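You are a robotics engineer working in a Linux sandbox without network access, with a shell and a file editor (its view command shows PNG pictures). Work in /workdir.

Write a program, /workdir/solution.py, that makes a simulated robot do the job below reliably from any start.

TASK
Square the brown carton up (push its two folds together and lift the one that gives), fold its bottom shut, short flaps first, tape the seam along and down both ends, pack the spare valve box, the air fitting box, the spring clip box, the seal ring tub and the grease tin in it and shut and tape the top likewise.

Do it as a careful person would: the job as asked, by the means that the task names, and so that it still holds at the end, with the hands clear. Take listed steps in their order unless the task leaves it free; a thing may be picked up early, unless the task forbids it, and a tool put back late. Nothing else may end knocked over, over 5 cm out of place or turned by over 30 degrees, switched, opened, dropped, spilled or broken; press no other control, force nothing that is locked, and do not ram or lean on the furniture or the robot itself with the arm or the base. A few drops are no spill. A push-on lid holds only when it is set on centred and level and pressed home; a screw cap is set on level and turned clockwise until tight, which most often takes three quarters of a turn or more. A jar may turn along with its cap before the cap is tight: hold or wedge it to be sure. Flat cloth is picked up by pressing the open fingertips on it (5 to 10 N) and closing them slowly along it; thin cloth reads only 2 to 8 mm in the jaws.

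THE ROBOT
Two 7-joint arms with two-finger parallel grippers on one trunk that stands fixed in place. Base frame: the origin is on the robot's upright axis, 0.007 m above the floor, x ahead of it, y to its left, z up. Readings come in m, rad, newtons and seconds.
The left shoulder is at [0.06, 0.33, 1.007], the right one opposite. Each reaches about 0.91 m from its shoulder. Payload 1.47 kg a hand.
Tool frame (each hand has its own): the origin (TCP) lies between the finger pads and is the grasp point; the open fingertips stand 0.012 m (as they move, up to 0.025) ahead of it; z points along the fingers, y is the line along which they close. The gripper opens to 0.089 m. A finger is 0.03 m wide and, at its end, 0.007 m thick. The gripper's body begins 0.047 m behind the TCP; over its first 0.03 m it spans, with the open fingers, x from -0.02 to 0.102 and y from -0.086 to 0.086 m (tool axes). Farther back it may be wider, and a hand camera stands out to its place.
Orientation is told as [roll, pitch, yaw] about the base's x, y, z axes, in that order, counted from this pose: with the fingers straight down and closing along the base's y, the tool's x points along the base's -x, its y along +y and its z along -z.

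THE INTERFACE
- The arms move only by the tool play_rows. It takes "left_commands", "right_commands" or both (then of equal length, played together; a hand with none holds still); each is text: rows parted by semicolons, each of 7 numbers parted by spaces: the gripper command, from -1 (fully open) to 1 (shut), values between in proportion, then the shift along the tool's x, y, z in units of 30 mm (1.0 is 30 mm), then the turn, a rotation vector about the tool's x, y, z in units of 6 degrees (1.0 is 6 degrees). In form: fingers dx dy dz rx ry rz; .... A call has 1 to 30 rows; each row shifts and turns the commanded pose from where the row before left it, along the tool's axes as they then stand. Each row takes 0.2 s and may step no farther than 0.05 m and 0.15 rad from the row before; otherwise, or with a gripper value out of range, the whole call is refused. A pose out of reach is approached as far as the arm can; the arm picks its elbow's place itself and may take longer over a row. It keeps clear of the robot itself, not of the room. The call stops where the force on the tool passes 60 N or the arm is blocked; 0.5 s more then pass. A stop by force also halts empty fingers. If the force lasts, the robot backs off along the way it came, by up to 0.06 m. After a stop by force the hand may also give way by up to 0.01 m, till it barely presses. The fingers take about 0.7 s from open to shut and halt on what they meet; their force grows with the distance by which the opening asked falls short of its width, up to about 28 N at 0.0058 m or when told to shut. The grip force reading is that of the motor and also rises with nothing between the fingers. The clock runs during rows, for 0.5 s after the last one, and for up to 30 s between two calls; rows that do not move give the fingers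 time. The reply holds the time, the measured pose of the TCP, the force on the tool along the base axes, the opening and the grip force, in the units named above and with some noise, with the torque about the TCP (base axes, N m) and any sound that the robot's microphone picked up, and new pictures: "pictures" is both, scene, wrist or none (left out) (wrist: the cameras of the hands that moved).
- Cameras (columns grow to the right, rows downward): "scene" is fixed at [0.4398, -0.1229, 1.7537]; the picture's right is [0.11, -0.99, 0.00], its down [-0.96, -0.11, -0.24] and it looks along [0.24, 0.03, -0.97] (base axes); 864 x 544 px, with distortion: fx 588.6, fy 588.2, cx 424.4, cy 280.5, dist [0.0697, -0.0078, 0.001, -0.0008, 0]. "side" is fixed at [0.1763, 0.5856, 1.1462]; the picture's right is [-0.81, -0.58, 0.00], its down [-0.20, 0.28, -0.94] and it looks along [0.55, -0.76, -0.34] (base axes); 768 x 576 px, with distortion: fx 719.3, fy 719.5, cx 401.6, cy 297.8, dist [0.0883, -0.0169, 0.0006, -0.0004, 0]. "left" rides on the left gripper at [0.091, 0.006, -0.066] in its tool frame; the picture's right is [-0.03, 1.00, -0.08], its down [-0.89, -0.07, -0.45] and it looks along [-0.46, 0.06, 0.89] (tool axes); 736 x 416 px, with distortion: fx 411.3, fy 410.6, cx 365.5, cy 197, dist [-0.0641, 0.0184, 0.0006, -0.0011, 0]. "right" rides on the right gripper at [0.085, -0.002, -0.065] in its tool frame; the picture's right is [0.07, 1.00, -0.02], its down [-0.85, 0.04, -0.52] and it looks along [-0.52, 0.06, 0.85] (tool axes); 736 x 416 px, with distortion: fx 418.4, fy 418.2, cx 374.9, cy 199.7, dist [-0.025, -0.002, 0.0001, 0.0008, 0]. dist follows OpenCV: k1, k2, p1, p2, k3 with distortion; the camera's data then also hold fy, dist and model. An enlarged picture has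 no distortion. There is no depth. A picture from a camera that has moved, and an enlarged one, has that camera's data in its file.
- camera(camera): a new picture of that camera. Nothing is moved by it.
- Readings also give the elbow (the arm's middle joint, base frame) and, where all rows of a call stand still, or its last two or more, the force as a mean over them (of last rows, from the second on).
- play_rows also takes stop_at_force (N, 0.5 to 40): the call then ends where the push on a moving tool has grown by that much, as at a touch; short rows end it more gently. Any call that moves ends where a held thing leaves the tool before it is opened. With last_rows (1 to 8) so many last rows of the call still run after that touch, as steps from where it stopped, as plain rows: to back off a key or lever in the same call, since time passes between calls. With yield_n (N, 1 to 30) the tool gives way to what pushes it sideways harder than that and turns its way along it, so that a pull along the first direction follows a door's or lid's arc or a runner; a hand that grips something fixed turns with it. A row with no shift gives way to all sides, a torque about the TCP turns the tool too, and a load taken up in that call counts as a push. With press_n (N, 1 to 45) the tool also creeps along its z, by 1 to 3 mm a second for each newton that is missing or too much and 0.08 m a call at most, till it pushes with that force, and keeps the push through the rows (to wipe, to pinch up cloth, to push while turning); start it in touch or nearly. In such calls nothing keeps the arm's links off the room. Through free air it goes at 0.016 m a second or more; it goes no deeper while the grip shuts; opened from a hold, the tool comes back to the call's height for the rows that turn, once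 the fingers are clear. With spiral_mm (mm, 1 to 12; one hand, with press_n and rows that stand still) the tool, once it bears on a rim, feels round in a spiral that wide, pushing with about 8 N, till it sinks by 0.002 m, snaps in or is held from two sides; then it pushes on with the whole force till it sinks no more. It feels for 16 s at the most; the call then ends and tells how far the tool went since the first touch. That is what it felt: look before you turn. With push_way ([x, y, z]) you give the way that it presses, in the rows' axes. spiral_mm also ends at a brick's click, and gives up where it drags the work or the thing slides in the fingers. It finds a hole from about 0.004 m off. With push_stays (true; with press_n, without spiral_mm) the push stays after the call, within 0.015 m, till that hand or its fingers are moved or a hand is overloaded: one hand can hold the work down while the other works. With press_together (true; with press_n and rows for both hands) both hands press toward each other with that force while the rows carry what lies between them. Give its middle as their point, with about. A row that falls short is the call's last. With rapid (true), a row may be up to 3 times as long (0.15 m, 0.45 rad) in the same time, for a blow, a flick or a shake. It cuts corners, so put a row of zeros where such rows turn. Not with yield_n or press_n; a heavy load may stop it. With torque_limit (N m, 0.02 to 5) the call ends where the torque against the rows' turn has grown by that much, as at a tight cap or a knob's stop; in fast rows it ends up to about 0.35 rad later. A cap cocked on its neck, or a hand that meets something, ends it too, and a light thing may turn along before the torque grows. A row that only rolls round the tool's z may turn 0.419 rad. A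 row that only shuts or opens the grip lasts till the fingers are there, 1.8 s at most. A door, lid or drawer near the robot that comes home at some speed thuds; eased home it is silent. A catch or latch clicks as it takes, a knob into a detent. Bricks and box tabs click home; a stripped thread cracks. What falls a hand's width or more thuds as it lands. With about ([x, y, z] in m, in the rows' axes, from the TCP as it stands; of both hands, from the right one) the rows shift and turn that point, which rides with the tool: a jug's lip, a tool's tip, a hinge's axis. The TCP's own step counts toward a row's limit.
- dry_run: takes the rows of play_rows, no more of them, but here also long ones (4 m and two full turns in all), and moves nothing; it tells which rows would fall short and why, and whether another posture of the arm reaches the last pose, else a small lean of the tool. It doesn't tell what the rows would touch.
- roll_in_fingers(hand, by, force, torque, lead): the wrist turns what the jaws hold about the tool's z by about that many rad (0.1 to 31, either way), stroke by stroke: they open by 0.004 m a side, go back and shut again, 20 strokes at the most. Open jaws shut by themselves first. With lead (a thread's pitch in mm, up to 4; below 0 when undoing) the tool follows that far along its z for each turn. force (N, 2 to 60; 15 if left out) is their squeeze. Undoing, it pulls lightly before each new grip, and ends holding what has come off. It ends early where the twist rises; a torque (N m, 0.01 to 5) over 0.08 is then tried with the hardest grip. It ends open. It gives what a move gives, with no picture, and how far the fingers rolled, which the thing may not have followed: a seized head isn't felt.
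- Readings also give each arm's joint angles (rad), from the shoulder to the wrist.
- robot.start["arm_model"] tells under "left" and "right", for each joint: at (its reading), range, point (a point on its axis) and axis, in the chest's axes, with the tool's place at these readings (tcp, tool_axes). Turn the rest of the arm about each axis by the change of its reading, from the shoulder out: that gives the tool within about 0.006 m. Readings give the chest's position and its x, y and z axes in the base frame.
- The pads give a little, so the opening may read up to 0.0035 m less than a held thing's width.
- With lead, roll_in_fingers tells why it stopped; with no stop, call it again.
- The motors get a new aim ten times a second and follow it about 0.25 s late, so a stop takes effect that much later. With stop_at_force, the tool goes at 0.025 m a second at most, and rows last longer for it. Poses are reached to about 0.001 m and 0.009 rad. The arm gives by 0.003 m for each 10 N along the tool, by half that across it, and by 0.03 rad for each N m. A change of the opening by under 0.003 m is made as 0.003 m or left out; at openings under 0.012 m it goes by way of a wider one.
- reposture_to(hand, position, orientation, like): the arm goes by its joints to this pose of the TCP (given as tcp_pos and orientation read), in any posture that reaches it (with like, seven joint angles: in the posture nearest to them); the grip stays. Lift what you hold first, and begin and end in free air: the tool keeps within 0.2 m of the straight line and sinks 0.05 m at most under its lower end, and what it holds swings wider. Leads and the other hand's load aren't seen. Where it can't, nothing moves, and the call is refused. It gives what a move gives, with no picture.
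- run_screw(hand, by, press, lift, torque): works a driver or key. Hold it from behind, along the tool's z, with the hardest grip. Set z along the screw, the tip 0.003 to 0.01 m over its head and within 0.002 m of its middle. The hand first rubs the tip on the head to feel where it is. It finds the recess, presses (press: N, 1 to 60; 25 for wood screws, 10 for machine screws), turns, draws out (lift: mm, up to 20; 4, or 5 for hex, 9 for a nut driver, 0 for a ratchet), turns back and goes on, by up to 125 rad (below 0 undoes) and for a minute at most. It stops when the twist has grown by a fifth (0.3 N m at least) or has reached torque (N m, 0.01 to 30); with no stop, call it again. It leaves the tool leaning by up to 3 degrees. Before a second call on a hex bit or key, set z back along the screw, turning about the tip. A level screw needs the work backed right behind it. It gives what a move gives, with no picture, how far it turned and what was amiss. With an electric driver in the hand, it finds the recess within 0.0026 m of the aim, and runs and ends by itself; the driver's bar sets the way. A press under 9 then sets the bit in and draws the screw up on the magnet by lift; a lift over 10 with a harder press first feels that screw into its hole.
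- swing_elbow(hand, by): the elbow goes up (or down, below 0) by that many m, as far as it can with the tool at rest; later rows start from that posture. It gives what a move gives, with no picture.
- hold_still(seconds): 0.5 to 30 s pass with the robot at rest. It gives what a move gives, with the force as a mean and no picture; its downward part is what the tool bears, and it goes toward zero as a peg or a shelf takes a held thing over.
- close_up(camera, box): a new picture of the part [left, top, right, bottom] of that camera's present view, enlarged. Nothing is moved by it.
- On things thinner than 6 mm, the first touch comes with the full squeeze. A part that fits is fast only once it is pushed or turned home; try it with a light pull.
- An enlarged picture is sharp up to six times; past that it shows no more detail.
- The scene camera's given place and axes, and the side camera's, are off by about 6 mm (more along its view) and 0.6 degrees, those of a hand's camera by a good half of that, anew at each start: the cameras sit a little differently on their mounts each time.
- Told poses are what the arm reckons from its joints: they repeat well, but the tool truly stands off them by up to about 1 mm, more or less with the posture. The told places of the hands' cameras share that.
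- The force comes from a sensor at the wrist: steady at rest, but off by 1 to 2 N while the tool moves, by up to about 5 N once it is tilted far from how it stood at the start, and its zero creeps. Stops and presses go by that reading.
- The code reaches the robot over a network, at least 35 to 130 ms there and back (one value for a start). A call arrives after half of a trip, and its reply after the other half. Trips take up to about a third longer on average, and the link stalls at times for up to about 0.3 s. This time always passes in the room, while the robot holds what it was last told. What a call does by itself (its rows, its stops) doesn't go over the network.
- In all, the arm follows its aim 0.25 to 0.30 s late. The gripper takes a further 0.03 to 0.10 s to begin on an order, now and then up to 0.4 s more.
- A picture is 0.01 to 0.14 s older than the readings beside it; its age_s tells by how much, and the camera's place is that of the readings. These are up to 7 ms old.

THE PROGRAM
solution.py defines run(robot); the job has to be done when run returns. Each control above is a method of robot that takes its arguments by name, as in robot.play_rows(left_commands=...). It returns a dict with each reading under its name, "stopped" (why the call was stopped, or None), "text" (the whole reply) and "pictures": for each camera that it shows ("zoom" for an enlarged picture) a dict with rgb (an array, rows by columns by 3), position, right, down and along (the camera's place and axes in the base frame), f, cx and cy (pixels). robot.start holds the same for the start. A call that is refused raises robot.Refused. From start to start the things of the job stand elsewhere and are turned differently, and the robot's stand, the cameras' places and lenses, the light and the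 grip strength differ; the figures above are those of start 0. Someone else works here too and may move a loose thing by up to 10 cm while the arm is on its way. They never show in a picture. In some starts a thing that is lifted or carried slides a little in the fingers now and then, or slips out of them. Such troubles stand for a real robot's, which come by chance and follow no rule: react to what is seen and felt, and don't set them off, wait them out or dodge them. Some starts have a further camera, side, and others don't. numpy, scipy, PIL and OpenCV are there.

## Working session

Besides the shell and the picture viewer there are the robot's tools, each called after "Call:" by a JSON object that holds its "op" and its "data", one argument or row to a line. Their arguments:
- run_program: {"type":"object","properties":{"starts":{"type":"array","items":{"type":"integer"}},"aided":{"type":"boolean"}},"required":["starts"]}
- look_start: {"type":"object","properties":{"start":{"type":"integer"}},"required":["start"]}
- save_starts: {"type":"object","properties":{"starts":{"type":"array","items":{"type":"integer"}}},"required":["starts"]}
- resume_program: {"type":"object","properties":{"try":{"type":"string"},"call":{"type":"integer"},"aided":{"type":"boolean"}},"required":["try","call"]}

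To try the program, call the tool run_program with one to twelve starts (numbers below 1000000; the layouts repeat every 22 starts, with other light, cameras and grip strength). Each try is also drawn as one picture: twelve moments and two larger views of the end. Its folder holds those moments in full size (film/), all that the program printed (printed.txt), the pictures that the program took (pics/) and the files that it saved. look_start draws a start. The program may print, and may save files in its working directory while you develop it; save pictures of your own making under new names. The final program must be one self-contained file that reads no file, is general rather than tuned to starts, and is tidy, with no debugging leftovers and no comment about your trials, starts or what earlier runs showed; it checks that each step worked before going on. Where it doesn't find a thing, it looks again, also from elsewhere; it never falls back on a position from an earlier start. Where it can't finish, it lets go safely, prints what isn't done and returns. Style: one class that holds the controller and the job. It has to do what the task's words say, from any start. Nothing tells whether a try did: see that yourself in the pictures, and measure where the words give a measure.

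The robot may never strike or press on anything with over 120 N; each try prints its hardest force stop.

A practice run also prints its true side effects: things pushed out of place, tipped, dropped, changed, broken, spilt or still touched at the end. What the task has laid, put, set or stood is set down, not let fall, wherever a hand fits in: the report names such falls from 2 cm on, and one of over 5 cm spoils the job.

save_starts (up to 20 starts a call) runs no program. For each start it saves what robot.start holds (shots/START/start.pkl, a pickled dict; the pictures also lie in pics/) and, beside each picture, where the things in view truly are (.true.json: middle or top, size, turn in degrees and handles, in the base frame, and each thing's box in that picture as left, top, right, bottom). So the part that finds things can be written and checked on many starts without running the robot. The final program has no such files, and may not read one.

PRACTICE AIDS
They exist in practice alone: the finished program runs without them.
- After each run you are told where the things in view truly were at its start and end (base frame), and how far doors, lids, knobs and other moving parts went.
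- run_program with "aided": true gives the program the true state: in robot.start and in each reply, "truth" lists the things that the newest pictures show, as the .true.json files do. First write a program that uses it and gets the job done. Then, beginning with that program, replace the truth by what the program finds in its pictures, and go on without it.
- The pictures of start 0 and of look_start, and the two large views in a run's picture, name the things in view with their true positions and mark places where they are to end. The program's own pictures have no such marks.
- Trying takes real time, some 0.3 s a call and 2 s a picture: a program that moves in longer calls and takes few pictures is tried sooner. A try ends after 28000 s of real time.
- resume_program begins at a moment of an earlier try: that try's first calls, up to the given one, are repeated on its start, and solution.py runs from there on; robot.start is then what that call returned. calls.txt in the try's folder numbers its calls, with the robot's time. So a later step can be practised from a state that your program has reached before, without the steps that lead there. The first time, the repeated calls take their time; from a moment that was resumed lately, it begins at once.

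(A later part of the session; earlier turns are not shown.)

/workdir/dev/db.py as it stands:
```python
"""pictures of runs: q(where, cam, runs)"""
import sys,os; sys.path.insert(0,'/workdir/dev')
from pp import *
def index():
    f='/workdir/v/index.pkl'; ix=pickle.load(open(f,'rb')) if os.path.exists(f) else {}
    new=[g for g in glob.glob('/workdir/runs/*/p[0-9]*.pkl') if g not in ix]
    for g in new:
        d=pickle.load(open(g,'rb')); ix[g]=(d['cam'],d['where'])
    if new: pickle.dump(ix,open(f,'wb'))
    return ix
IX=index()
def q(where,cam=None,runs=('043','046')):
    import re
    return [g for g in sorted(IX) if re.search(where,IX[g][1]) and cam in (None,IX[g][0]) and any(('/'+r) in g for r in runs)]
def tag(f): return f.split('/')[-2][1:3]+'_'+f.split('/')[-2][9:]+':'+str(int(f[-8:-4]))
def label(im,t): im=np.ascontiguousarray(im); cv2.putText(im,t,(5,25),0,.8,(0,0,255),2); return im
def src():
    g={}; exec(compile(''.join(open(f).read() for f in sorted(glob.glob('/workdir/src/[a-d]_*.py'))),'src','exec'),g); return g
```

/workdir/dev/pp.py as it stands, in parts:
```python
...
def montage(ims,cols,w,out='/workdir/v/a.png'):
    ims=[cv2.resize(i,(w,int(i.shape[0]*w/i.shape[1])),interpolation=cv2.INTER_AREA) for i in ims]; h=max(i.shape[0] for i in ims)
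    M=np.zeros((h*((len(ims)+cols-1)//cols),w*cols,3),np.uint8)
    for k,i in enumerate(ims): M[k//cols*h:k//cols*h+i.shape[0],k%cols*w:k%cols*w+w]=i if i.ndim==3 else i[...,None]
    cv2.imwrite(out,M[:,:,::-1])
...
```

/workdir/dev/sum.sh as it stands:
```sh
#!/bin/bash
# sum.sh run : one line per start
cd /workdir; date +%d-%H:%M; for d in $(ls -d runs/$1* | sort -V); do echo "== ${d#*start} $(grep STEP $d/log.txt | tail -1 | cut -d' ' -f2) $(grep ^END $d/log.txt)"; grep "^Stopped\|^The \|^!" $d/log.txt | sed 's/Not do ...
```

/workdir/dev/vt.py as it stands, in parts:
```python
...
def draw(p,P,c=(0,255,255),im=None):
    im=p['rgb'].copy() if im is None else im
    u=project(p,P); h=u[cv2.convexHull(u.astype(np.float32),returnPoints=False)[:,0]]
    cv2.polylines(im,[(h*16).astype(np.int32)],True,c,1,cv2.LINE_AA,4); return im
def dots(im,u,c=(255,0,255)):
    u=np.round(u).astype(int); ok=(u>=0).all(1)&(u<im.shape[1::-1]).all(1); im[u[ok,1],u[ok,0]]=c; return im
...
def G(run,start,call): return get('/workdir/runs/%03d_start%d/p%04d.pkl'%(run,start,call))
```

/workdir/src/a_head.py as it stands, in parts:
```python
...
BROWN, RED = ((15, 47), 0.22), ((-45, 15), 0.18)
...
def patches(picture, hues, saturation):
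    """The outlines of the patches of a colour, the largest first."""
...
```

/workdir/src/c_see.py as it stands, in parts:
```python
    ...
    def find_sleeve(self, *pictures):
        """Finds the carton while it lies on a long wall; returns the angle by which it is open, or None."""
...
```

Call:
{"op": "run_program", "data": {
  "starts": [139,140,141,142,143,144,145,147,148,149,150,151],
  "aided": true
}}

```text
start 139: the program ran to its end; ended at 418 s after 232 calls; force stops 0; side effects: none; picture: runs/052_start139/film.png
truly, at the start (base frame, m): brown carton middle [0.712, -0.241, 0.765], turned -97.0 degrees; spare valve box middle [0.673, -0.025, 0.782], turned -178.0 degrees; brown carton inside top [0.668, -0.236, 0.852], turned -97.0 degrees; air fitting box middle [0.713, 0.207, 0.78], turned -108.0 degrees; spring clip box middle [0.542, 0.076, 0.778], turned 14.0 degrees; seal ring tub middle [0.535, -0.073, 0.784], turned -45.0 degrees; grease tin middle [0.806, 0.129, 0.78], turned -159.0 degrees; brown carton front bottom flap middle [0.619, -0.23, 0.765], turned to 0.0 degrees (shut 90.0, open 0.0); brown carton left bottom flap middle [0.627, -0.196, 0.772], turned to 0.0 degrees (shut 90.0, open 0.0); brown carton back bottom flap middle [0.598, -0.399, 0.775], turned to 0.0 degrees (shut 90.0, open 0.0); brown carton right bottom flap middle [0.598, -0.434, 0.768], turned to -0.0 degrees (shut 90.0, open 0.0); brown carton left wall middle [0.716, -0.207, 0.772], turned to 2.0 degrees (shut 90.0, open 0.0); brown carton back wall middle [0.691, -0.41, 0.775], turned to 178.0 degrees (shut 90.0, open 0.0)
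truly, at the end (base frame, m): brown carton middle [0.574, -0.162, 0.9], turned -34.0 degrees; spare valve box middle [0.715, 0.364, 0.782], turned -177.0 degrees; brown carton inside top [0.622, -0.09, 0.945], turned -34.0 degrees; air fitting box middle [0.713, 0.207, 0.78], turned -108.0 degrees; spring clip box middle [0.79, 0.29, 0.778], turned -3.0 degrees; seal ring tub middle [0.657, 0.275, 0.784], turned -128.0 degrees; grease tin middle [0.806, 0.129, 0.78], turned -159.0 degrees; brown carton back bottom flap middle [0.652, -0.046, 0.977], turned to 52.0 degrees (shut 90.0, open 0.0); brown carton left bottom flap middle [0.557, -0.046, 0.949], turned to 87.4 degrees (shut 90.0, open 0.0)
truly, parts that move: brown carton front bottom flap turns from 90 (shut) to 0 (open) degrees: 0 at the start, -0.3 to 90.3 on the way, 52 at the end; brown carton left bottom flap turns from 90 (shut) to 0 (open) degrees: 0 at the start, 0 to 98.8 on the way, 87.4 at the end; brown carton back bottom flap turns from 90 (shut) to 0 (open) degrees: 0 at the start, 0 to 90.3 on the way, 52 at the end; brown carton right bottom flap turns from 90 (shut) to 0 (open) degrees: -0 at the start, -0.1 to 96 on the way, 87.4 at the end; brown carton left wall turns from 90 (shut) to 0 (open) degrees: 2 at the start, 2 to 109.1 on the way, 89.9 at the end; brown carton back wall turns from 90 (shut) to 0 (open) degrees: 178 at the start, 45 to 178 on the way, 90.1 at the end; brown carton right wall turns from 90 (shut) to 0 (open) degrees: 2 at the start, 2 to 135 on the way, 89.9 at the end; brown carton back top flap turns from 90 (shut) to 0 (open) degrees: 0 at the start, -0.1 to 0.1 on the way, -0.1 at the end

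start 140: the program ran to its end; ended at 895 s after 494 calls; force stops 0; side effects: none; picture: runs/052_start140/film.png
truly, at the start (base frame, m): brown carton middle [0.677, -0.167, 0.768], turned -82.0 degrees; spare valve box middle [0.66, 0.074, 0.787], turned -39.0 degrees; brown carton inside top [0.633, -0.174, 0.855], turned -82.0 degrees; air fitting box middle [0.767, 0.262, 0.785], turned 75.0 degrees; spring clip box middle [0.629, 0.217, 0.783], turned 43.0 degrees; seal ring tub middle [0.82, 0.101, 0.786], turned 9.0 degrees; grease tin middle [0.565, -0.004, 0.783], turned -80.0 degrees; brown carton front bottom flap middle [0.585, -0.181, 0.768], turned to 0.0 degrees (shut 90.0, open 0.0); brown carton left bottom flap middle [0.583, -0.146, 0.775], turned to 0.0 degrees (shut 90.0, open 0.0); brown carton back bottom flap middle [0.61, -0.349, 0.778], turned to 0.0 degrees (shut 90.0, open 0.0); brown carton right bottom flap middle [0.619, -0.383, 0.771], turned to -0.0 degrees (shut 90.0, open 0.0); brown carton left wall middle [0.672, -0.132, 0.775], turned to 2.0 degrees (shut 90.0, open 0.0); brown carton back wall middle [0.702, -0.335, 0.778], turned to 178.0 degrees (shut 90.0, open 0.0); brown carton right wall middle [0.708, -0.37, 0.771], turned to 2.0 degrees (shut 90.0, open 0.0)
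truly, at the end (base frame, m): brown carton middle [0.669, -0.011, 0.819], turned -29.0 degrees; spare valve box middle [0.546, -0.111, 0.794], turned -29.0 degrees; brown carton inside top [0.626, -0.087, 0.774], turned -29.0 degrees; air fitting box middle [0.698, -0.089, 0.792], turned 4.0 degrees; spring clip box middle [0.638, -0.159, 0.79], turned -26.0 degrees; seal ring tub middle [0.622, -0.073, 0.791], turned 41.0 degrees; grease tin middle [0.569, -0.037, 0.79], turned -79.0 degrees
truly, parts that move: brown carton front bottom flap turns from 90 (shut) to 0 (open) degrees: 0 at the start, -1.5 to 90.3 on the way, 90 at the end; brown carton left bottom flap turns from 90 (shut) to 0 (open) degrees: 0 at the start, 0 to 99.6 on the way, 89.7 at the end; brown carton back bottom flap turns from 90 (shut) to 0 (open) degrees: 0 at the start, 0 to 90.3 on the way, 90 at the end; brown carton right bottom flap turns from 90 (shut) to 0 (open) degrees: -0 at the start, -0.1 to 95.7 on the way, 89.7 at the end; brown carton left wall turns from 90 (shut) to 0 (open) degrees: 2 at the start, 2 to 103.2 on the way, 88.7 at the end; brown carton back wall turns from 90 (shut) to 0 (open) degrees: 178 at the start, 45 to 178 on the way, 91.3 at the end; brown carton right wall turns from 90 (shut) to 0 (open) degrees: 2 at the start, 2 to 135 on the way, 88.7 at the end; brown carton right top flap turns from 90 (shut) to 0 (open) degrees: -0 at the start, -0 to 95.9 on the way, 90 at the end

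start 141: the program ran to its end; ended at 920 s after 480 calls; force stops 0; side effects: none; picture: runs/052_start141/film.png
truly, at the start (base frame, m): brown carton middle [0.674, -0.221, 0.768], turned -98.0 degrees; spare valve box middle [0.889, -0.028, 0.783], turned 75.0 degrees; brown carton inside top [0.63, -0.215, 0.854], turned -98.0 degrees; air fitting box middle [0.573, -0.027, 0.782], turned 158.0 degrees; spring clip box middle [0.624, 0.13, 0.78], turned 127.0 degrees; seal ring tub middle [0.728, 0.167, 0.787], turned 5.0 degrees; grease tin middle [0.842, 0.061, 0.781], turned 71.0 degrees; brown carton left bottom flap middle [0.59, -0.174, 0.774], turned to 0.0 degrees (shut 90.0, open 0.0); brown carton front bottom flap middle [0.581, -0.208, 0.768], turned to 0.0 degrees (shut 90.0, open 0.0); brown carton back bottom flap middle [0.558, -0.376, 0.777], turned to 0.0 degrees (shut 90.0, open 0.0); brown carton right bottom flap middle [0.557, -0.412, 0.771], turned to -0.0 degrees (shut 90.0, open 0.0); brown carton left wall middle [0.679, -0.186, 0.774], turned to 2.0 degrees (shut 90.0, open 0.0); brown carton back wall middle [0.651, -0.389, 0.777], turned to 178.0 degrees (shut 90.0, open 0.0); brown carton right wall middle [0.646, -0.424, 0.771], turned to 2.0 degrees (shut 90.0, open 0.0); brown carton left top flap middle [0.768, -0.198, 0.774], turned to 0.0 degrees (shut 90.0, open 0.0); brown carton front top flap middle [0.767, -0.234, 0.768], turned to 0.0 degrees (shut 90.0, open 0.0)
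truly, at the end (base frame, m): brown carton middle [0.686, 0.014, 0.818], turned -30.0 degrees; spare valve box middle [0.557, -0.085, 0.791], turned 150.0 degrees; brown carton inside top [0.642, -0.061, 0.774], turned -30.0 degrees; air fitting box middle [0.713, -0.065, 0.789], turned -177.0 degrees; spring clip box middle [0.655, -0.138, 0.787], turned 153.0 degrees; seal ring tub middle [0.636, -0.048, 0.791], turned 35.0 degrees; grease tin middle [0.584, -0.009, 0.788], turned 27.0 degrees
truly, parts that move: brown carton left bottom flap turns from 90 (shut) to 0 (open) degrees: 0 at the start, 0 to 99.2 on the way, 89.7 at the end; brown carton front bottom flap turns from 90 (shut) to 0 (open) degrees: 0 at the start, -0.9 to 90.3 on the way, 90 at the end; brown carton back bottom flap turns from 90 (shut) to 0 (open) degrees: 0 at the start, 0 to 90.3 on the way, 90 at the end; brown carton right bottom flap turns from 90 (shut) to 0 (open) degrees: -0 at the start, -0 to 95.4 on the way, 89.7 at the end; brown carton left wall turns from 90 (shut) to 0 (open) degrees: 2 at the start, 2 to 109.6 on the way, 89.5 at the end; brown carton back wall turns from 90 (shut) to 0 (open) degrees: 178 at the start, 45.1 to 178 on the way, 90.5 at the end; brown carton right wall turns from 90 (shut) to 0 (open) degrees: 2 at the start, 2 to 134.9 on the way, 89.5 at the end; brown carton left top flap turns from 90 (shut) to 0 (open) degrees: 0 at the start, 0 to 99.4 on the way, 90 at the end

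start 142: the program ran to its end; ended at 947 s after 488 calls; force stops 0; side effects: none; picture: runs/052_start142/film.png
truly, at the start (base frame, m): brown carton middle [0.678, -0.21, 0.764], turned -88.0 degrees; spare valve box middle [0.81, 0.168, 0.783], turned 152.0 degrees; brown carton inside top [0.633, -0.211, 0.851], turned -88.0 degrees; air fitting box middle [0.624, 0.164, 0.781], turned 35.0 degrees; spring clip box middle [0.648, -0.023, 0.779], turned 57.0 degrees; seal ring tub middle [0.779, 0.014, 0.783], turned 77.0 degrees; grease tin middle [0.701, 0.076, 0.778], turned 1.0 degrees; brown carton front bottom flap middle [0.584, -0.213, 0.764], turned to 0.0 degrees (shut 90.0, open 0.0); brown carton left bottom flap middle [0.587, -0.178, 0.771], turned to 0.0 degrees (shut 90.0, open 0.0); brown carton back bottom flap middle [0.59, -0.383, 0.774], turned to 0.0 degrees (shut 90.0, open 0.0); brown carton right bottom flap middle [0.595, -0.418, 0.767], turned to -0.0 degrees (shut 90.0, open 0.0); brown carton left wall middle [0.676, -0.175, 0.771], turned to 2.0 degrees (shut 90.0, open 0.0); brown carton back wall middle [0.684, -0.379, 0.774], turned to 178.0 degrees (shut 90.0, open 0.0); brown carton right wall middle [0.685, -0.415, 0.767], turned to 2.0 degrees (shut 90.0, open 0.0)
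truly, at the end (base frame, m): brown carton middle [0.694, 0.024, 0.815], turned -30.0 degrees; spare valve box middle [0.569, -0.074, 0.79], turned 150.0 degrees; brown carton inside top [0.65, -0.051, 0.77], turned -30.0 degrees; air fitting box middle [0.724, -0.056, 0.788], turned 4.0 degrees; spring clip box middle [0.664, -0.124, 0.786], turned -27.0 degrees; seal ring tub middle [0.646, -0.04, 0.787], turned 118.0 degrees; grease tin middle [0.595, 0.001, 0.785], turned -41.0 degrees
truly, parts that move: brown carton front bottom flap turns from 90 (shut) to 0 (open) degrees: 0 at the start, -1.1 to 90.3 on the way, 90 at the end; brown carton left bottom flap turns from 90 (shut) to 0 (open) degrees: 0 at the start, 0 to 99.5 on the way, 89.7 at the end; brown carton back bottom flap turns from 90 (shut) to 0 (open) degrees: 0 at the start, 0 to 90.3 on the way, 90 at the end; brown carton right bottom flap turns from 90 (shut) to 0 (open) degrees: -0 at the start, -0 to 94.8 on the way, 89.7 at the end; brown carton left wall turns from 90 (shut) to 0 (open) degrees: 2 at the start, 2 to 108.5 on the way, 88.7 at the end; brown carton back wall turns from 90 (shut) to 0 (open) degrees: 178 at the start, 45.6 to 178 on the way, 91.3 at the end; brown carton right wall turns from 90 (shut) to 0 (open) degrees: 2 at the start, 2 to 134.4 on the way, 88.7 at the end; brown carton right top flap turns from 90 (shut) to 0 (open) degrees: -0 at the start, -0 to 93.9 on the way, 90 at the end

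start 143: the program ran to its end; ended at 979 s after 505 calls; force stops 0; side effects: none; picture: runs/052_start143/film.png
truly, at the start (base frame, m): brown carton middle [0.634, -0.319, 0.765], turned -95.0 degrees; spare valve box middle [0.686, -0.008, 0.783], turned 0.0 degrees; brown carton inside top [0.59, -0.315, 0.852], turned -95.0 degrees; air fitting box middle [0.696, 0.098, 0.781], turned 49.0 degrees; spring clip box middle [0.763, -0.106, 0.779], turned -114.0 degrees; seal ring tub middle [0.56, 0.04, 0.782], turned -151.0 degrees; grease tin middle [0.598, -0.127, 0.78], turned 39.0 degrees; brown carton front bottom flap middle [0.541, -0.311, 0.765], turned to 0.0 degrees (shut 90.0, open 0.0); brown carton left bottom flap middle [0.548, -0.276, 0.772], turned to 0.0 degrees (shut 90.0, open 0.0); brown carton back bottom flap middle [0.525, -0.48, 0.775], turned to 0.0 degrees (shut 90.0, open 0.0); brown carton right bottom flap middle [0.525, -0.515, 0.768], turned to -0.0 degrees (shut 90.0, open 0.0); brown carton left wall middle [0.637, -0.284, 0.772], turned to 2.0 degrees (shut 90.0, open 0.0); brown carton back wall middle [0.618, -0.489, 0.775], turned to 178.0 degrees (shut 90.0, open 0.0); brown carton left top flap middle [0.727, -0.293, 0.772], turned to 0.0 degrees (shut 90.0, open 0.0); brown carton front top flap middle [0.728, -0.328, 0.765], turned to 0.0 degrees (shut 90.0, open 0.0); brown carton back top flap middle [0.711, -0.497, 0.775], turned to 0.0 degrees (shut 90.0, open 0.0)
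truly, at the end (base frame, m): brown carton middle [0.659, -0.019, 0.816], turned -29.0 degrees; spare valve box middle [0.536, -0.12, 0.79], turned -29.0 degrees; brown carton inside top [0.616, -0.095, 0.771], turned -29.0 degrees; air fitting box middle [0.688, -0.1, 0.788], turned 4.0 degrees; spring clip box middle [0.63, -0.17, 0.786], turned -27.0 degrees; seal ring tub middle [0.61, -0.084, 0.786], turned -105.0 degrees; grease tin middle [0.559, -0.046, 0.787], turned 16.0 degrees
truly, parts that move: brown carton front bottom flap turns from 90 (shut) to 0 (open) degrees: 0 at the start, -0.2 to 90.3 on the way, 90 at the end; brown carton left bottom flap turns from 90 (shut) to 0 (open) degrees: 0 at the start, 0 to 100.3 on the way, 89.7 at the end; brown carton back bottom flap turns from 90 (shut) to 0 (open) degrees: 0 at the start, 0 to 90.3 on the way, 90 at the end; brown carton right bottom flap turns from 90 (shut) to 0 (open) degrees: -0 at the start, -0.1 to 95.2 on the way, 89.7 at the end; brown carton left wall turns from 90 (shut) to 0 (open) degrees: 2 at the start, 2 to 134.9 on the way, 89.1 at the end; brown carton back wall turns from 90 (shut) to 0 (open) degrees: 178 at the start, 45.1 to 178 on the way, 90.9 at the end; brown carton left top flap turns from 90 (shut) to 0 (open) degrees: 0 at the start, 0 to 100 on the way, 90 at the end; brown carton front top flap turns from 90 (shut) to 0 (open) degrees: 0 at the start, -0.7 to 90.3 on the way, 90.3 at the end

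start 144: the program ran to its end; ended at 895 s after 481 calls; force stops 0; side effects: none; picture: runs/052_start144/film.png
truly, at the start (base frame, m): brown carton middle [0.609, -0.209, 0.767], turned -71.0 degrees; spare valve box middle [0.7, 0.227, 0.785], turned 88.0 degrees; brown carton inside top [0.567, -0.224, 0.854], turned -71.0 degrees; air fitting box middle [0.609, 0.255, 0.783], turned -54.0 degrees; spring clip box middle [0.739, 0.089, 0.781], turned -70.0 degrees; seal ring tub middle [0.602, 0.033, 0.785], turned -11.0 degrees; grease tin middle [0.558, 0.115, 0.782], turned 151.0 degrees; brown carton left bottom flap middle [0.513, -0.206, 0.774], turned to 0.0 degrees (shut 90.0, open 0.0); brown carton front bottom flap middle [0.521, -0.24, 0.767], turned to 0.0 degrees (shut 90.0, open 0.0); brown carton left wall middle [0.598, -0.176, 0.774], turned to 2.0 degrees (shut 90.0, open 0.0)
truly, at the end (base frame, m): brown carton middle [0.656, 0.013, 0.818], turned -27.0 degrees; spare valve box middle [0.54, -0.091, 0.792], turned 152.0 degrees; brown carton inside top [0.617, -0.064, 0.773], turned -27.0 degrees; air fitting box middle [0.692, -0.067, 0.79], turned 6.0 degrees; spring clip box middle [0.633, -0.136, 0.788], turned -24.0 degrees; seal ring tub middle [0.612, -0.054, 0.788], turned 35.0 degrees; grease tin middle [0.56, -0.018, 0.789], turned 112.0 degrees
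truly, parts that move: brown carton left bottom flap turns from 90 (shut) to 0 (open) degrees: 0 at the start, 0 to 98.3 on the way, 89.7 at the end; brown carton front bottom flap turns from 90 (shut) to 0 (open) degrees: 0 at the start, -0.7 to 90.3 on the way, 90 at the end; brown carton left wall turns from 90 (shut) to 0 (open) degrees: 2 at the start, 2 to 109.1 on the way, 88.7 at the end; brown carton right bottom flap turns from 90 (shut) to 0 (open) degrees: -0 at the start, -0 to 96.5 on the way, 89.7 at the end; brown carton back bottom flap turns from 90 (shut) to 0 (open) degrees: 0 at the start, 0 to 90.3 on the way, 90 at the end; brown carton right wall turns from 90 (shut) to 0 (open) degrees: 2 at the start, 2 to 135 on the way, 88.7 at the end; brown carton back wall turns from 90 (shut) to 0 (open) degrees: 178 at the start, 45 to 178 on the way, 91.3 at the end; brown carton right top flap turns from 90 (shut) to 0 (open) degrees: -0 at the start, -0 to 96.4 on the way, 90 at the end

start 145: the program ran to its end; ended at 357 s after 198 calls; force stops 0; side effects: none; picture: runs/052_start145/film.png
truly, at the start (base frame, m): brown carton middle [0.645, -0.269, 0.762], turned -89.0 degrees; spare valve box middle [0.644, -0.073, 0.779], turned -14.0 degrees; brown carton inside top [0.6, -0.27, 0.849], turned -89.0 degrees; air fitting box middle [0.718, 0.164, 0.777], turned -171.0 degrees; spring clip box middle [0.594, 0.036, 0.775], turned -144.0 degrees; seal ring tub middle [0.539, -0.107, 0.781], turned -43.0 degrees; grease tin middle [0.712, 0.035, 0.777], turned 114.0 degrees; brown carton back bottom flap middle [0.555, -0.441, 0.772], turned to 0.0 degrees (shut 90.0, open 0.0); brown carton right bottom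 flap middle [0.56, -0.476, 0.765], turned to -0.0 degrees (shut 90.0, open 0.0); brown carton front bottom flap middle [0.551, -0.271, 0.762], turned to 0.0 degrees (shut 90.0, open 0.0); brown carton left bottom flap middle [0.554, -0.236, 0.769], turned to 0.0 degrees (shut 90.0, open 0.0); brown carton back wall middle [0.649, -0.439, 0.772], turned to 178.0 degrees (shut 90.0, open 0.0); brown carton right wall middle [0.65, -0.474, 0.765], turned to 2.0 degrees (shut 90.0, open 0.0); brown carton left wall middle [0.644, -0.234, 0.769], turned to 2.0 degrees (shut 90.0, open 0.0); brown carton back top flap middle [0.743, -0.436, 0.772], turned to 0.0 degrees (shut 90.0, open 0.0); brown carton right top flap middle [0.74, -0.472, 0.765], turned to -0.0 degrees (shut 90.0, open 0.0)
truly, at the end (base frame, m): brown carton middle [0.636, -0.15, 0.762], turned -31.0 degrees; spare valve box middle [0.61, 0.274, 0.779], turned -8.0 degrees; brown carton inside top [0.613, -0.188, 0.849], turned -31.0 degrees; air fitting box middle [0.79, 0.209, 0.777], turned 117.0 degrees; spring clip box middle [0.734, 0.266, 0.775], turned 178.0 degrees; seal ring tub middle [0.788, 0.305, 0.781], turned 27.0 degrees; grease tin middle [0.62, 0.218, 0.777], turned 120.0 degrees
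truly, parts that move: brown carton back bottom flap turns from 90 (shut) to 0 (open) degrees: 0 at the start, -9.6 to 1.7 on the way, -0.9 at the end; brown carton right bottom flap turns from 90 (shut) to 0 (open) degrees: -0 at the start, -0 to -0 on the way, 0 at the end; brown carton front bottom flap turns from 90 (shut) to 0 (open) degrees: 0 at the start, 0 to 1 on the way, 0.1 at the end; brown carton left bottom flap turns from 90 (shut) to 0 (open) degrees: 0 at the start, -8.2 to 0.6 on the way, 0.6 at the end; brown carton back wall turns from 90 (shut) to 0 (open) degrees: 178 at the start, 45.2 to 178 on the way, 149.8 at the end; brown carton right wall turns from 90 (shut) to 0 (open) degrees: 2 at the start, 2 to 134.8 on the way, 29.8 at the end; brown carton left wall turns from 90 (shut) to 0 (open) degrees: 2 at the start, 2 to 109.3 on the way, 30.2 at the end; brown carton back top flap turns from 90 (shut) to 0 (open) degrees: 0 at the start, -1.2 to 0.2 on the way, -1.2 at the end

start 147: the program ran to its end; ended at 311 s after 174 calls; force stops 0; side effects: none; picture: runs/052_start147/film.png
truly, at the start (base frame, m): brown carton middle [0.695, -0.15, 0.766], turned -95.0 degrees; spare valve box middle [0.619, 0.266, 0.783], turned -74.0 degrees; brown carton inside top [0.65, -0.146, 0.852], turned -95.0 degrees; air fitting box middle [0.541, 0.183, 0.781], turned 19.0 degrees; spring clip box middle [0.651, 0.119, 0.779], turned -48.0 degrees; seal ring tub middle [0.549, 0.089, 0.784], turned 90.0 degrees; grease tin middle [0.818, 0.246, 0.78], turned 179.0 degrees; brown carton front bottom flap middle [0.601, -0.142, 0.766], turned to -0.0 degrees (shut 90.0, open 0.0); brown carton back bottom flap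 middle [0.587, -0.311, 0.775], turned to 0.0 degrees (shut 90.0, open 0.0); brown carton left bottom flap middle [0.608, -0.107, 0.773], turned to 0.0 degrees (shut 90.0, open 0.0); brown carton right bottom flap middle [0.588, -0.346, 0.769], turned to -0.0 degrees (shut 90.0, open 0.0); brown carton left wall middle [0.698, -0.115, 0.773], turned to 2.0 degrees (shut 90.0, open 0.0); brown carton back wall middle [0.68, -0.319, 0.775], turned to 178.0 degrees (shut 90.0, open 0.0); brown carton right wall middle [0.677, -0.354, 0.769], turned to 2.0 degrees (shut 90.0, open 0.0); brown carton left top flap middle [0.787, -0.122, 0.773], turned to 0.0 degrees (shut 90.0, open 0.0); brown carton front top flap middle [0.788, -0.158, 0.766], turned to -0.0 degrees (shut 90.0, open 0.0)
truly, at the end (base frame, m): brown carton middle [0.67, -0.081, 0.766], turned 1.0 degrees; spare valve box middle [0.621, 0.278, 0.783], turned -71.0 degrees; brown carton inside top [0.671, -0.126, 0.852], turned 1.0 degrees; air fitting box middle [0.542, 0.209, 0.781], turned 6.0 degrees; spring clip box middle [0.774, 0.202, 0.779], turned -36.0 degrees; seal ring tub middle [0.792, 0.337, 0.784], turned 114.0 degrees; grease tin middle [0.84, 0.268, 0.78], turned 170.0 degrees
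truly, parts that move: brown carton front bottom flap turns from 90 (shut) to 0 (open) degrees: -0 at the start, -0 to 3 on the way, 0.9 at the end; brown carton back bottom flap turns from 90 (shut) to 0 (open) degrees: 0 at the start, -8.3 to 2.6 on the way, -2.7 at the end; brown carton left bottom flap turns from 90 (shut) to 0 (open) degrees: 0 at the start, -4.3 to 0.3 on the way, 0.2 at the end; brown carton right bottom flap turns from 90 (shut) to 0 (open) degrees: -0 at the start, -0.3 to 0.2 on the way, -0 at the end; brown carton left wall turns from 90 (shut) to 0 (open) degrees: 2 at the start, 2 to 109.5 on the way, 27.1 at the end; brown carton back wall turns from 90 (shut) to 0 (open) degrees: 178 at the start, 45 to 178 on the way, 137 at the end; brown carton right wall turns from 90 (shut) to 0 (open) degrees: 2 at the start, 2 to 135 on the way, 43 at the end; brown carton left top flap turns from 90 (shut) to 0 (open) degrees: 0 at the start, -1.1 to 0 on the way, -0.9 at the end

start 148: the program ran to its end; ended at 920 s after 489 calls; force stops 0; side effects: none; picture: runs/052_start148/film.png
truly, at the start (base frame, m): brown carton middle [0.65, -0.215, 0.768], turned -99.0 degrees; spare valve box middle [0.695, -0.022, 0.784], turned -60.0 degrees; brown carton inside top [0.606, -0.208, 0.855], turned -99.0 degrees; air fitting box middle [0.644, 0.098, 0.782], turned -106.0 degrees; spring clip box middle [0.57, -0.013, 0.781], turned -172.0 degrees; seal ring tub middle [0.802, -0.025, 0.787], turned -97.0 degrees; grease tin middle [0.829, 0.146, 0.784], turned -102.0 degrees; brown carton back bottom flap middle [0.53, -0.368, 0.778], turned to 0.0 degrees (shut 90.0, open 0.0); brown carton right bottom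 flap middle [0.528, -0.403, 0.771], turned to -0.0 degrees (shut 90.0, open 0.0); brown carton back wall middle [0.622, -0.383, 0.778], turned to 178.0 degrees (shut 90.0, open 0.0); brown carton front bottom flap middle [0.558, -0.2, 0.768], turned to 0.0 degrees (shut 90.0, open 0.0); brown carton back top flap middle [0.715, -0.398, 0.778], turned to 0.0 degrees (shut 90.0, open 0.0); brown carton left bottom flap middle [0.567, -0.166, 0.775], turned to 0.0 degrees (shut 90.0, open 0.0); brown carton left wall middle [0.656, -0.181, 0.775], turned to 2.0 degrees (shut 90.0, open 0.0); brown carton front top flap middle [0.743, -0.231, 0.768], turned to 0.0 degrees (shut 90.0, open 0.0); brown carton left top flap middle [0.745, -0.195, 0.775], turned to 0.0 degrees (shut 90.0, open 0.0)
truly, at the end (base frame, m): brown carton middle [0.685, 0.012, 0.819], turned -31.0 degrees; spare valve box middle [0.558, -0.088, 0.791], turned -31.0 degrees; brown carton inside top [0.641, -0.063, 0.774], turned -31.0 degrees; air fitting box middle [0.714, -0.069, 0.79], turned 3.0 degrees; spring clip box middle [0.651, -0.139, 0.788], turned 152.0 degrees; seal ring tub middle [0.638, -0.051, 0.791], turned -56.0 degrees; grease tin middle [0.587, -0.013, 0.791], turned -152.0 degrees
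truly, parts that move: brown carton back bottom flap turns from 90 (shut) to 0 (open) degrees: 0 at the start, 0 to 90.3 on the way, 90 at the end; brown carton right bottom flap turns from 90 (shut) to 0 (open) degrees: -0 at the start, -0 to 97.5 on the way, 89.7 at the end; brown carton back wall turns from 90 (shut) to 0 (open) degrees: 178 at the start, 45 to 178 on the way, 91.1 at the end; brown carton front bottom flap turns from 90 (shut) to 0 (open) degrees: 0 at the start, -0.9 to 90.3 on the way, 90 at the end; brown carton back top flap turns from 90 (shut) to 0 (open) degrees: 0 at the start, -0.1 to 90.3 on the way, 90.2 at the end; brown carton left bottom flap turns from 90 (shut) to 0 (open) degrees: 0 at the start, 0 to 98.2 on the way, 89.7 at the end; brown carton left wall turns from 90 (shut) to 0 (open) degrees: 2 at the start, 2 to 135 on the way, 88.9 at the end; brown carton front top flap turns from 90 (shut) to 0 (open) degrees: 0 at the start, -0.7 to 90.3 on the way, 90.3 at the end

start 149: the program ran to its end; ended at 918 s after 486 calls; force stops 0; side effects: none; picture: runs/052_start149/film.png
truly, at the start (base frame, m): brown carton middle [0.634, -0.149, 0.754], turned -82.0 degrees; spare valve box middle [0.877, 0.168, 0.771], turned 166.0 degrees; brown carton inside top [0.59, -0.155, 0.841], turned -82.0 degrees; air fitting box middle [0.695, 0.201, 0.769], turned 160.0 degrees; spring clip box middle [0.766, 0.058, 0.767], turned -122.0 degrees; seal ring tub middle [0.581, 0.172, 0.773], turned -144.0 degrees; grease tin middle [0.591, 0.039, 0.768], turned 158.0 degrees; brown carton left bottom flap middle [0.54, -0.127, 0.761], turned to 0.0 degrees (shut 90.0, open 0.0); brown carton front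 bottom flap middle [0.541, -0.162, 0.754], turned to 0.0 degrees (shut 90.0, open 0.0); brown carton back bottom flap middle [0.564, -0.33, 0.764], turned to 0.0 degrees (shut 90.0, open 0.0); brown carton right bottom flap middle [0.572, -0.365, 0.757], turned to -0.0 degrees (shut 90.0, open 0.0); brown carton left wall middle [0.629, -0.115, 0.761], turned to 2.0 degrees (shut 90.0, open 0.0); brown carton back wall middle [0.657, -0.318, 0.764], turned to 178.0 degrees (shut 90.0, open 0.0); brown carton right wall middle [0.661, -0.353, 0.757], turned to 2.0 degrees (shut 90.0, open 0.0)
truly, at the end (base frame, m): brown carton middle [0.708, 0.024, 0.804], turned -31.0 degrees; spare valve box middle [0.582, -0.075, 0.778], turned 149.0 degrees; brown carton inside top [0.664, -0.05, 0.76], turned -31.0 degrees; air fitting box middle [0.736, -0.055, 0.776], turned -177.0 degrees; spring clip box middle [0.675, -0.125, 0.774], turned 152.0 degrees; seal ring tub middle [0.66, -0.038, 0.776], turned -110.0 degrees; grease tin middle [0.607, 0.001, 0.775], turned 124.0 degrees
truly, parts that move: brown carton left bottom flap turns from 90 (shut) to 0 (open) degrees: 0 at the start, 0 to 100.2 on the way, 89.7 at the end; brown carton front bottom flap turns from 90 (shut) to 0 (open) degrees: 0 at the start, -1.3 to 90.3 on the way, 90 at the end; brown carton back bottom flap turns from 90 (shut) to 0 (open) degrees: 0 at the start, 0 to 90.3 on the way, 90 at the end; brown carton right bottom flap turns from 90 (shut) to 0 (open) degrees: -0 at the start, -0 to 95.4 on the way, 89.7 at the end; brown carton left wall turns from 90 (shut) to 0 (open) degrees: 2 at the start, 2 to 108.9 on the way, 89.3 at the end; brown carton back wall turns from 90 (shut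) to 0 (open) degrees: 178 at the start, 45.3 to 178 on the way, 90.7 at the end; brown carton right wall turns from 90 (shut) to 0 (open) degrees: 2 at the start, 2 to 134.7 on the way, 89.3 at the end; brown carton right top flap turns from 90 (shut) to 0 (open) degrees: -0 at the start, -0 to 94.8 on the way, 90 at the end

start 150: the program ran to its end; ended at 906 s after 464 calls; force stops 0; side effects: none; picture: runs/052_start150/film.png
truly, at the start (base frame, m): brown carton middle [0.652, -0.19, 0.768], turned -106.0 degrees; spare valve box middle [0.539, 0.107, 0.786], turned -127.0 degrees; brown carton inside top [0.609, -0.177, 0.855], turned -106.0 degrees; air fitting box middle [0.623, 0.179, 0.784], turned -42.0 degrees; spring clip box middle [0.688, 0.011, 0.782], turned -163.0 degrees; seal ring tub middle [0.759, 0.164, 0.787], turned 33.0 degrees; grease tin middle [0.661, 0.091, 0.782], turned -179.0 degrees; brown carton back bottom flap middle [0.514, -0.326, 0.778], turned to 0.0 degrees (shut 90.0, open 0.0); brown carton right bottom flap middle [0.507, -0.361, 0.771], turned to -0.0 degrees (shut 90.0, open 0.0); brown carton front bottom flap middle [0.562, -0.163, 0.768], turned to 0.0 degrees (shut 90.0, open 0.0); brown carton left bottom flap middle [0.575, -0.131, 0.775], turned to 0.0 degrees (shut 90.0, open 0.0); brown carton back wall middle [0.604, -0.353, 0.778], turned to 178.0 degrees (shut 90.0, open 0.0); brown carton right wall middle [0.594, -0.387, 0.771], turned to 2.0 degrees (shut 90.0, open 0.0); brown carton left wall middle [0.661, -0.156, 0.775], turned to 2.0 degrees (shut 90.0, open 0.0); brown carton back top flap middle [0.694, -0.379, 0.778], turned to 0.0 degrees (shut 90.0, open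 0.0); brown carton right top flap middle [0.68, -0.412, 0.771], turned to -0.0 degrees (shut 90.0, open 0.0)
truly, at the end (base frame, m): brown carton middle [0.642, 0.003, 0.819], turned -26.0 degrees; spare valve box middle [0.524, -0.105, 0.793], turned 154.0 degrees; brown carton inside top [0.604, -0.075, 0.774], turned -26.0 degrees; air fitting box middle [0.679, -0.074, 0.791], turned 8.0 degrees; spring clip box middle [0.621, -0.149, 0.789], turned 157.0 degrees; seal ring tub middle [0.599, -0.064, 0.793], turned 68.0 degrees; grease tin middle [0.544, -0.031, 0.789], turned 144.0 degrees
truly, parts that move: brown carton back bottom flap turns from 90 (shut) to 0 (open) degrees: 0 at the start, 0 to 90.3 on the way, 90 at the end; brown carton right bottom flap turns from 90 (shut) to 0 (open) degrees: -0 at the start, -0 to 96.1 on the way, 89.7 at the end; brown carton front bottom flap turns from 90 (shut) to 0 (open) degrees: 0 at the start, -1.1 to 90.3 on the way, 90 at the end; brown carton left bottom flap turns from 90 (shut) to 0 (open) degrees: 0 at the start, 0 to 99.5 on the way, 89.7 at the end; brown carton back wall turns from 90 (shut) to 0 (open) degrees: 178 at the start, 45 to 178 on the way, 91.6 at the end; brown carton right wall turns from 90 (shut) to 0 (open) degrees: 2 at the start, 2 to 135 on the way, 88.4 at the end; brown carton left wall turns from 90 (shut) to 0 (open) degrees: 2 at the start, 2 to 109.3 on the way, 88.4 at the end; brown carton back top flap turns from 90 (shut) to 0 (open) degrees: 0 at the start, -0.1 to 90.3 on the way, 90.2 at the end

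start 151: the program ran to its end; ended at 948 s after 528 calls; force stops 0; side effects: none; picture: runs/052_start151/film.png
truly, at the start (base frame, m): brown carton middle [0.682, -0.193, 0.764], turned -80.0 degrees; spare valve box middle [0.714, 0.118, 0.78], turned 176.0 degrees; brown carton inside top [0.639, -0.201, 0.851], turned -80.0 degrees; air fitting box middle [0.825, 0.074, 0.778], turned -5.0 degrees; spring clip box middle [0.603, 0.19, 0.776], turned 164.0 degrees; seal ring tub middle [0.546, 0.092, 0.783], turned -87.0 degrees; grease tin middle [0.714, 0.199, 0.777], turned 174.0 degrees; brown carton left bottom flap middle [0.588, -0.175, 0.771], turned to 0.0 degrees (shut 90.0, open 0.0); brown carton front bottom flap middle [0.59, -0.21, 0.764], turned to 0.0 degrees (shut 90.0, open 0.0); brown carton back bottom flap middle [0.621, -0.377, 0.774], turned to 0.0 degrees (shut 90.0, open 0.0); brown carton left wall middle [0.676, -0.158, 0.771], turned to 2.0 degrees (shut 90.0, open 0.0); brown carton right bottom flap middle [0.631, -0.411, 0.767], turned to -0.0 degrees (shut 90.0, open 0.0); brown carton back wall middle [0.713, -0.36, 0.774], turned to 178.0 degrees (shut 90.0, open 0.0); brown carton left top flap middle [0.765, -0.142, 0.771], turned to 0.0 degrees (shut 90.0, open 0.0); brown carton front top flap middle [0.775, -0.176, 0.764], turned to 0.0 degrees (shut 90.0, open 0.0)
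truly, at the end (base frame, m): brown carton middle [0.677, 0.034, 0.814], turned -28.0 degrees; air fitting box middle [0.71, -0.043, 0.785], turned 6.0 degrees; seal ring tub middle [0.632, -0.031, 0.786], turned 99.0 degrees; grease tin middle [0.577, 0.009, 0.784], turned 51.0 degrees
truly, parts that move: brown carton left bottom flap turns from 90 (shut) to 0 (open) degrees: 0 at the start, 0 to 102.3 on the way, 89.7 at the end; brown carton front bottom flap turns from 90 (shut) to 0 (open) degrees: 0 at the start, -0.8 to 90.3 on the way, 90 at the end; brown carton back bottom flap turns from 90 (shut) to 0 (open) degrees: 0 at the start, 0 to 90.3 on the way, 90 at the end; brown carton left wall turns from 90 (shut) to 0 (open) degrees: 2 at the start, 2 to 135 on the way, 88.8 at the end; brown carton right bottom flap turns from 90 (shut) to 0 (open) degrees: -0 at the start, -0.1 to 96.5 on the way, 89.7 at the end; brown carton back wall turns from 90 (shut) to 0 (open) degrees: 178 at the start, 45 to 178 on the way, 91.2 at the end; brown carton left top flap turns from 90 (shut) to 0 (open) degrees: 0 at the start, 0 to 99 on the way, 90 at the end; brown carton front top flap turns from 90 (shut) to 0 (open) degrees: 0 at the start, -0.4 to 90.3 on the way, 90.3 at the end
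```

```bash
cd /workdir && dev/sum.sh 052; grep -l "leant\|passed its" runs/052*/trace.txt; for s in 139 145 147; do echo "--- $s"; sed -n '/STEP 2/,$p' runs/052_start$s/log.txt | cut -c1-150 | grep -v "^!" | tail -14; done
```

```text
04-18:30
== 139 4 
! 54 what the left hand held has slipped out park:1032<put_aside:970<<genexpr>:944
! 208 what the right hand held has slipped out travel:487<lay_strip:1441<tape_seam:1483
! 216 the tape gun lies upside down take_gun:1345<tape_seam:1482
! 222 the tape gun lies upside down take_gun:1345<tape_seam:1482
! 228 the tape gun lies upside down take_gun:1345<tape_seam:1482
Stopped: the tape gun lies upside down. 
== 140 9 END 494 t 895
== 141 9 END 480 t 919
== 142 9 END 488 t 947
== 143 9 END 505 t 978
== 144 9 END 481 t 895
! 79 the fingers do not get round the spring clip box pick:998<put_aside:969<<genexpr>:944
== 145 2 
! 177 the left arm does not reach [ 0.538 -0.358  0.884] inverse:380<travel:481<set_creases:1130
! 183 the left arm does not reach [ 0.537 -0.358  0.884] inverse:380<travel:481<set_creases:1130
! 189 the left arm does not reach [ 0.536 -0.358  0.884] inverse:380<travel:481<set_creases:1130
! 195 the left arm does not reach [ 0.536 -0.358  0.884] inverse:380<travel:481<set_creases:1130
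Stopped: the left arm does not reach [ 0.536 -0.358  0.884]. 
== 147 2 
! 153 the left arm does not reach [ 0.693 -0.311  0.888] inverse:380<travel:481<set_creases:1130
! 159 the left arm does not reach [ 0.694 -0.311  0.888] inverse:380<travel:481<set_creases:1130
! 165 the left arm does not reach [ 0.693 -0.311  0.888] inverse:380<travel:481<set_creases:1130
! 171 the left arm does not reach [ 0.693 -0.311  0.888] inverse:380<travel:481<set_creases:1130
Stopped: the left arm does not reach [ 0.693 -0.311  0.888]. 
== 148 9 END 489 t 920
== 149 9 END 486 t 918
== 150 9 END 464 t 906
== 151 9 END 528 t 948
! 195 what the right hand held has slipped out travel:487<lay_strip:1441<tape_seam:1483
! 381 what the left hand held has slipped out put_in:1549<pack_item:1517<pack:1503
--- 139
  177 carton -7.6 moved [9.2 -5.6] 0.2 share 0.88 err [9.2 -4.6] 0.2
STEP 3 fold_shut call 177 t 326
STEP 4 tape_seam call 194 t 366
  197 carton -2.1 moved [-9.7 4.2] -3.2 share 0.82 err [2.5 -0.4] 0.1
  199 gun ('[756 -628]', 1, 1)
  201 gun ('[754 -629]', 0, 1)
  205 inhand [-0.8 -0.5 0.0 0.2]
  214 carton -2.0 moved [0.8 -1.2] -0.0 share 0.82 err [3.2 -0.6] 0.0
  216 gun ('[810 -341]', -127, -1)
  220 carton -1.9 moved [0.1 0.1] -0.0 share 0.82 err [3.3 -0.5] 0.0
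  222 gun ('[813 -343]', -127, -1)
  226 carton -1.9 moved [-0.1 0.1] 0.1 share 0.83 err [3.3 -0.3] 0.1
  228 gun ('[819 -342]', -127, -1)
Stopped: the tape gun lies upside down. Not done: tape the bottom; stand it upright; pack the items; fold the top shut; tape the top; put the tape gun
--- 145
STEP 2 stand_bottom_up call 99 t 154
  102 sleeve 1.4 [647 -270] 92.4 share 0.92 {}
  104 gun ('[660 -686]', -28, 1)
  118 sleeve 0.5 [623 -87] 89.5 share 0.92 {}
  120 gun ('[660 -685]', -28, 1)
  137 sleeve 37.7 [624 -84] 91.0 share 0.80 {'back wall': 141.1}
  154 sleeve 77.1 [623 -38] 90.7 share 0.89 {'back wall': 87.5, 'right wall': 92.5}
  174 sleeve None [623 -38] 90.7 share 0.19 {}
  177 sleeve 29.0 [638 -149] 149.6 share 0.84 {'left wall': 30.2, 'back wall': 149.8}
  183 sleeve 28.7 [637 -149] 149.3 share 0.85 {}
  189 sleeve 28.5 [637 -149] 149.4 share 0.85 {}
  195 sleeve 28.6 [637 -149] 149.4 share 0.85 {}
Stopped: the left arm does not reach [ 0.536 -0.358  0.884]. Not done: square the carton up; fold the bottom shut; tape the bottom; stand it upright; 
--- 147
STEP 2 stand_bottom_up call 75 t 112
  78 sleeve 1.0 [696 -150] 84.9 share 0.90 {}
  80 gun ('[778 -516]', -24, 1)
  94 sleeve 1.7 [649 -51] 90.7 share 0.85 {}
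  96 gun ('[778 -515]', -23, 1)
  113 sleeve 39.0 [646 -47] 88.9 share 0.81 {'back wall': 141.3}
  130 sleeve 76.3 [645 -0] 89.9 share 0.83 {'back wall': 86.7, 'right wall': 93.3}
  150 sleeve None [645 -0] 89.9 share 0.26 {}
  153 sleeve 26.1 [672 -80] 180.2 share 0.78 {'left wall': 27.1}
  159 sleeve 26.1 [672 -80] 180.3 share 0.78 {}
  165 sleeve 26.0 [673 -81] 180.2 share 0.79 {}
  171 sleeve 25.9 [672 -80] 180.3 share 0.77 {}
Stopped: the left arm does not reach [ 0.693 -0.311  0.888]. Not done: square the carton up; fold the bottom shut; tape the bottom; stand it upright; 
```

```bash
cd /workdir; grep -h "sleeve" runs/05[012]*/log.txt | awk '$3>55' | cut -c1-110 | tail -22; cat > dev/t31.py <<'E'
import sys; sys.path.insert(0,'dev')
from vt import *
ims=[]
for st,c in ((145,154),(147,130)):
    a,b=G(52,st,c-1),G(52,st,c); s=b['s']
    print(s.find_sleeve(a['pic'],b['pic']),s.foot)
    for d in (a,b):
        im=draw(d['pic'],s.dbg[1])
        for o in patches(d['pic'],*BROWN): dots(im,o)
        ims.append(im)
montage(ims,2,640)
E
python3 dev/t31.py
```

```text
  143 sleeve 92.1 [619 -91] 90.1 share 0.89 {'back wall': 87.4, 'right wall': 92.6}
  167 sleeve 93.7 [644 -52] 90.1 share 0.83 {'back wall': 86.9, 'right wall': 93.1}
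  123 sleeve 87.9 [648 -71] 79.1 share 0.84 {'back wall': 91.0, 'right wall': 89.0}
  137 sleeve 93.3 [619 -101] 90.2 share 0.87 {'back wall': 87.0, 'right wall': 93.0}
  141 sleeve 93.9 [665 -57] 84.3 share 0.91 {'backB': 1.4, 'back wall': 86.5, 'right wall': 93.5}
  150 sleeve 88.8 [693 -38] 74.3 share 0.69 {'back wall': 92.6, 'right wall': 87.4}
  125 sleeve 94.5 [690 -58] 90.0 share 0.67 {'back wall': 86.7, 'right wall': 93.3}
  153 sleeve 92.9 [612 -91] 91.9 share 0.86 {'back wall': 87.6, 'right wall': 92.4}
  154 sleeve 93.6 [639 -89] 76.4 share 0.91 {'back wall': 86.5, 'right wall': 93.5}
  153 sleeve 94.2 [624 -85] 89.3 share 0.80 {'back wall': 87.0, 'right wall': 93.0}
  166 sleeve 93.9 [645 -59] 86.2 share 0.78 {'back wall': 86.8, 'backB': 1.2, 'right wall': 93.2}
  154 sleeve 90.5 [651 -52] 90.0 share 0.65 {'back wall': 88.4, 'right wall': 91.6}
  182 sleeve 93.4 [616 -98] 90.8 share 0.87 {'back wall': 86.8, 'right wall': 93.2}
  155 sleeve 92.4 [632 -76] 90.3 share 0.83 {'back wall': 86.8, 'right wall': 93.2}
  154 sleeve 77.1 [623 -38] 90.7 share 0.89 {'back wall': 87.5, 'right wall': 92.5}
  174 sleeve None [623 -38] 90.7 share 0.19 {}
  130 sleeve 76.3 [645 -0] 89.9 share 0.83 {'back wall': 86.7, 'right wall': 93.3}
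  150 sleeve None [645 -0] 89.9 share 0.26 {}
  154 sleeve 94.0 [646 -63] 90.1 share 0.87 {'back wall': 86.7, 'right wall': 93.3}
  137 sleeve 93.0 [662 -53] 90.5 share 0.87 {'back wall': 87.3, 'right wall': 92.7}
  141 sleeve 93.0 [632 -89] 83.5 share 0.80 {'back wall': 87.9, 'right wall': 92.1}
  141 sleeve 92.4 [652 -40] 75.0 share 0.90 {'back wall': 86.5, 'backB': 1.4, 'right wall': 93.5}Traceback (most recent call last):
  File "/workdir/dev/t31.py", line 5, in <module>
    a,b=G(52,st,c-1),G(52,st,c); s=b['s']
        ~^^^^^^^^^^^
  File "/workdir/dev/vt.py", line 38, in G
    def G(run,start,call): return get('/workdir/runs/%03d_start%d/p%04d.pkl'%(run,start,call))
                                  ~~~^^^^^^^^^^^^^^^^^^^^^^^^^^^^^^^^^^^^^^^^^^^^^^^^^^^^^^^^^
  File "/workdir/dev/vt.py", line 35, in get
    d=getp(f); s=CartonPacker.__new__(CartonPacker); s.__dict__.update(d['state']); d['s']=s; c=d['cam']
  File "/workdir/dev/pp.py", line 4, in getp
    d=pickle.load(open(f,'rb')); d['pic']['rgb']=cv2.imdecode(d['pic']['rgb'],1); d['file']=f; return d
                  ~~~~^^^^^^^^
FileNotFoundError: [Errno 2] No such file or directory: '/workdir/runs/052_start145/p0153.pkl'
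```

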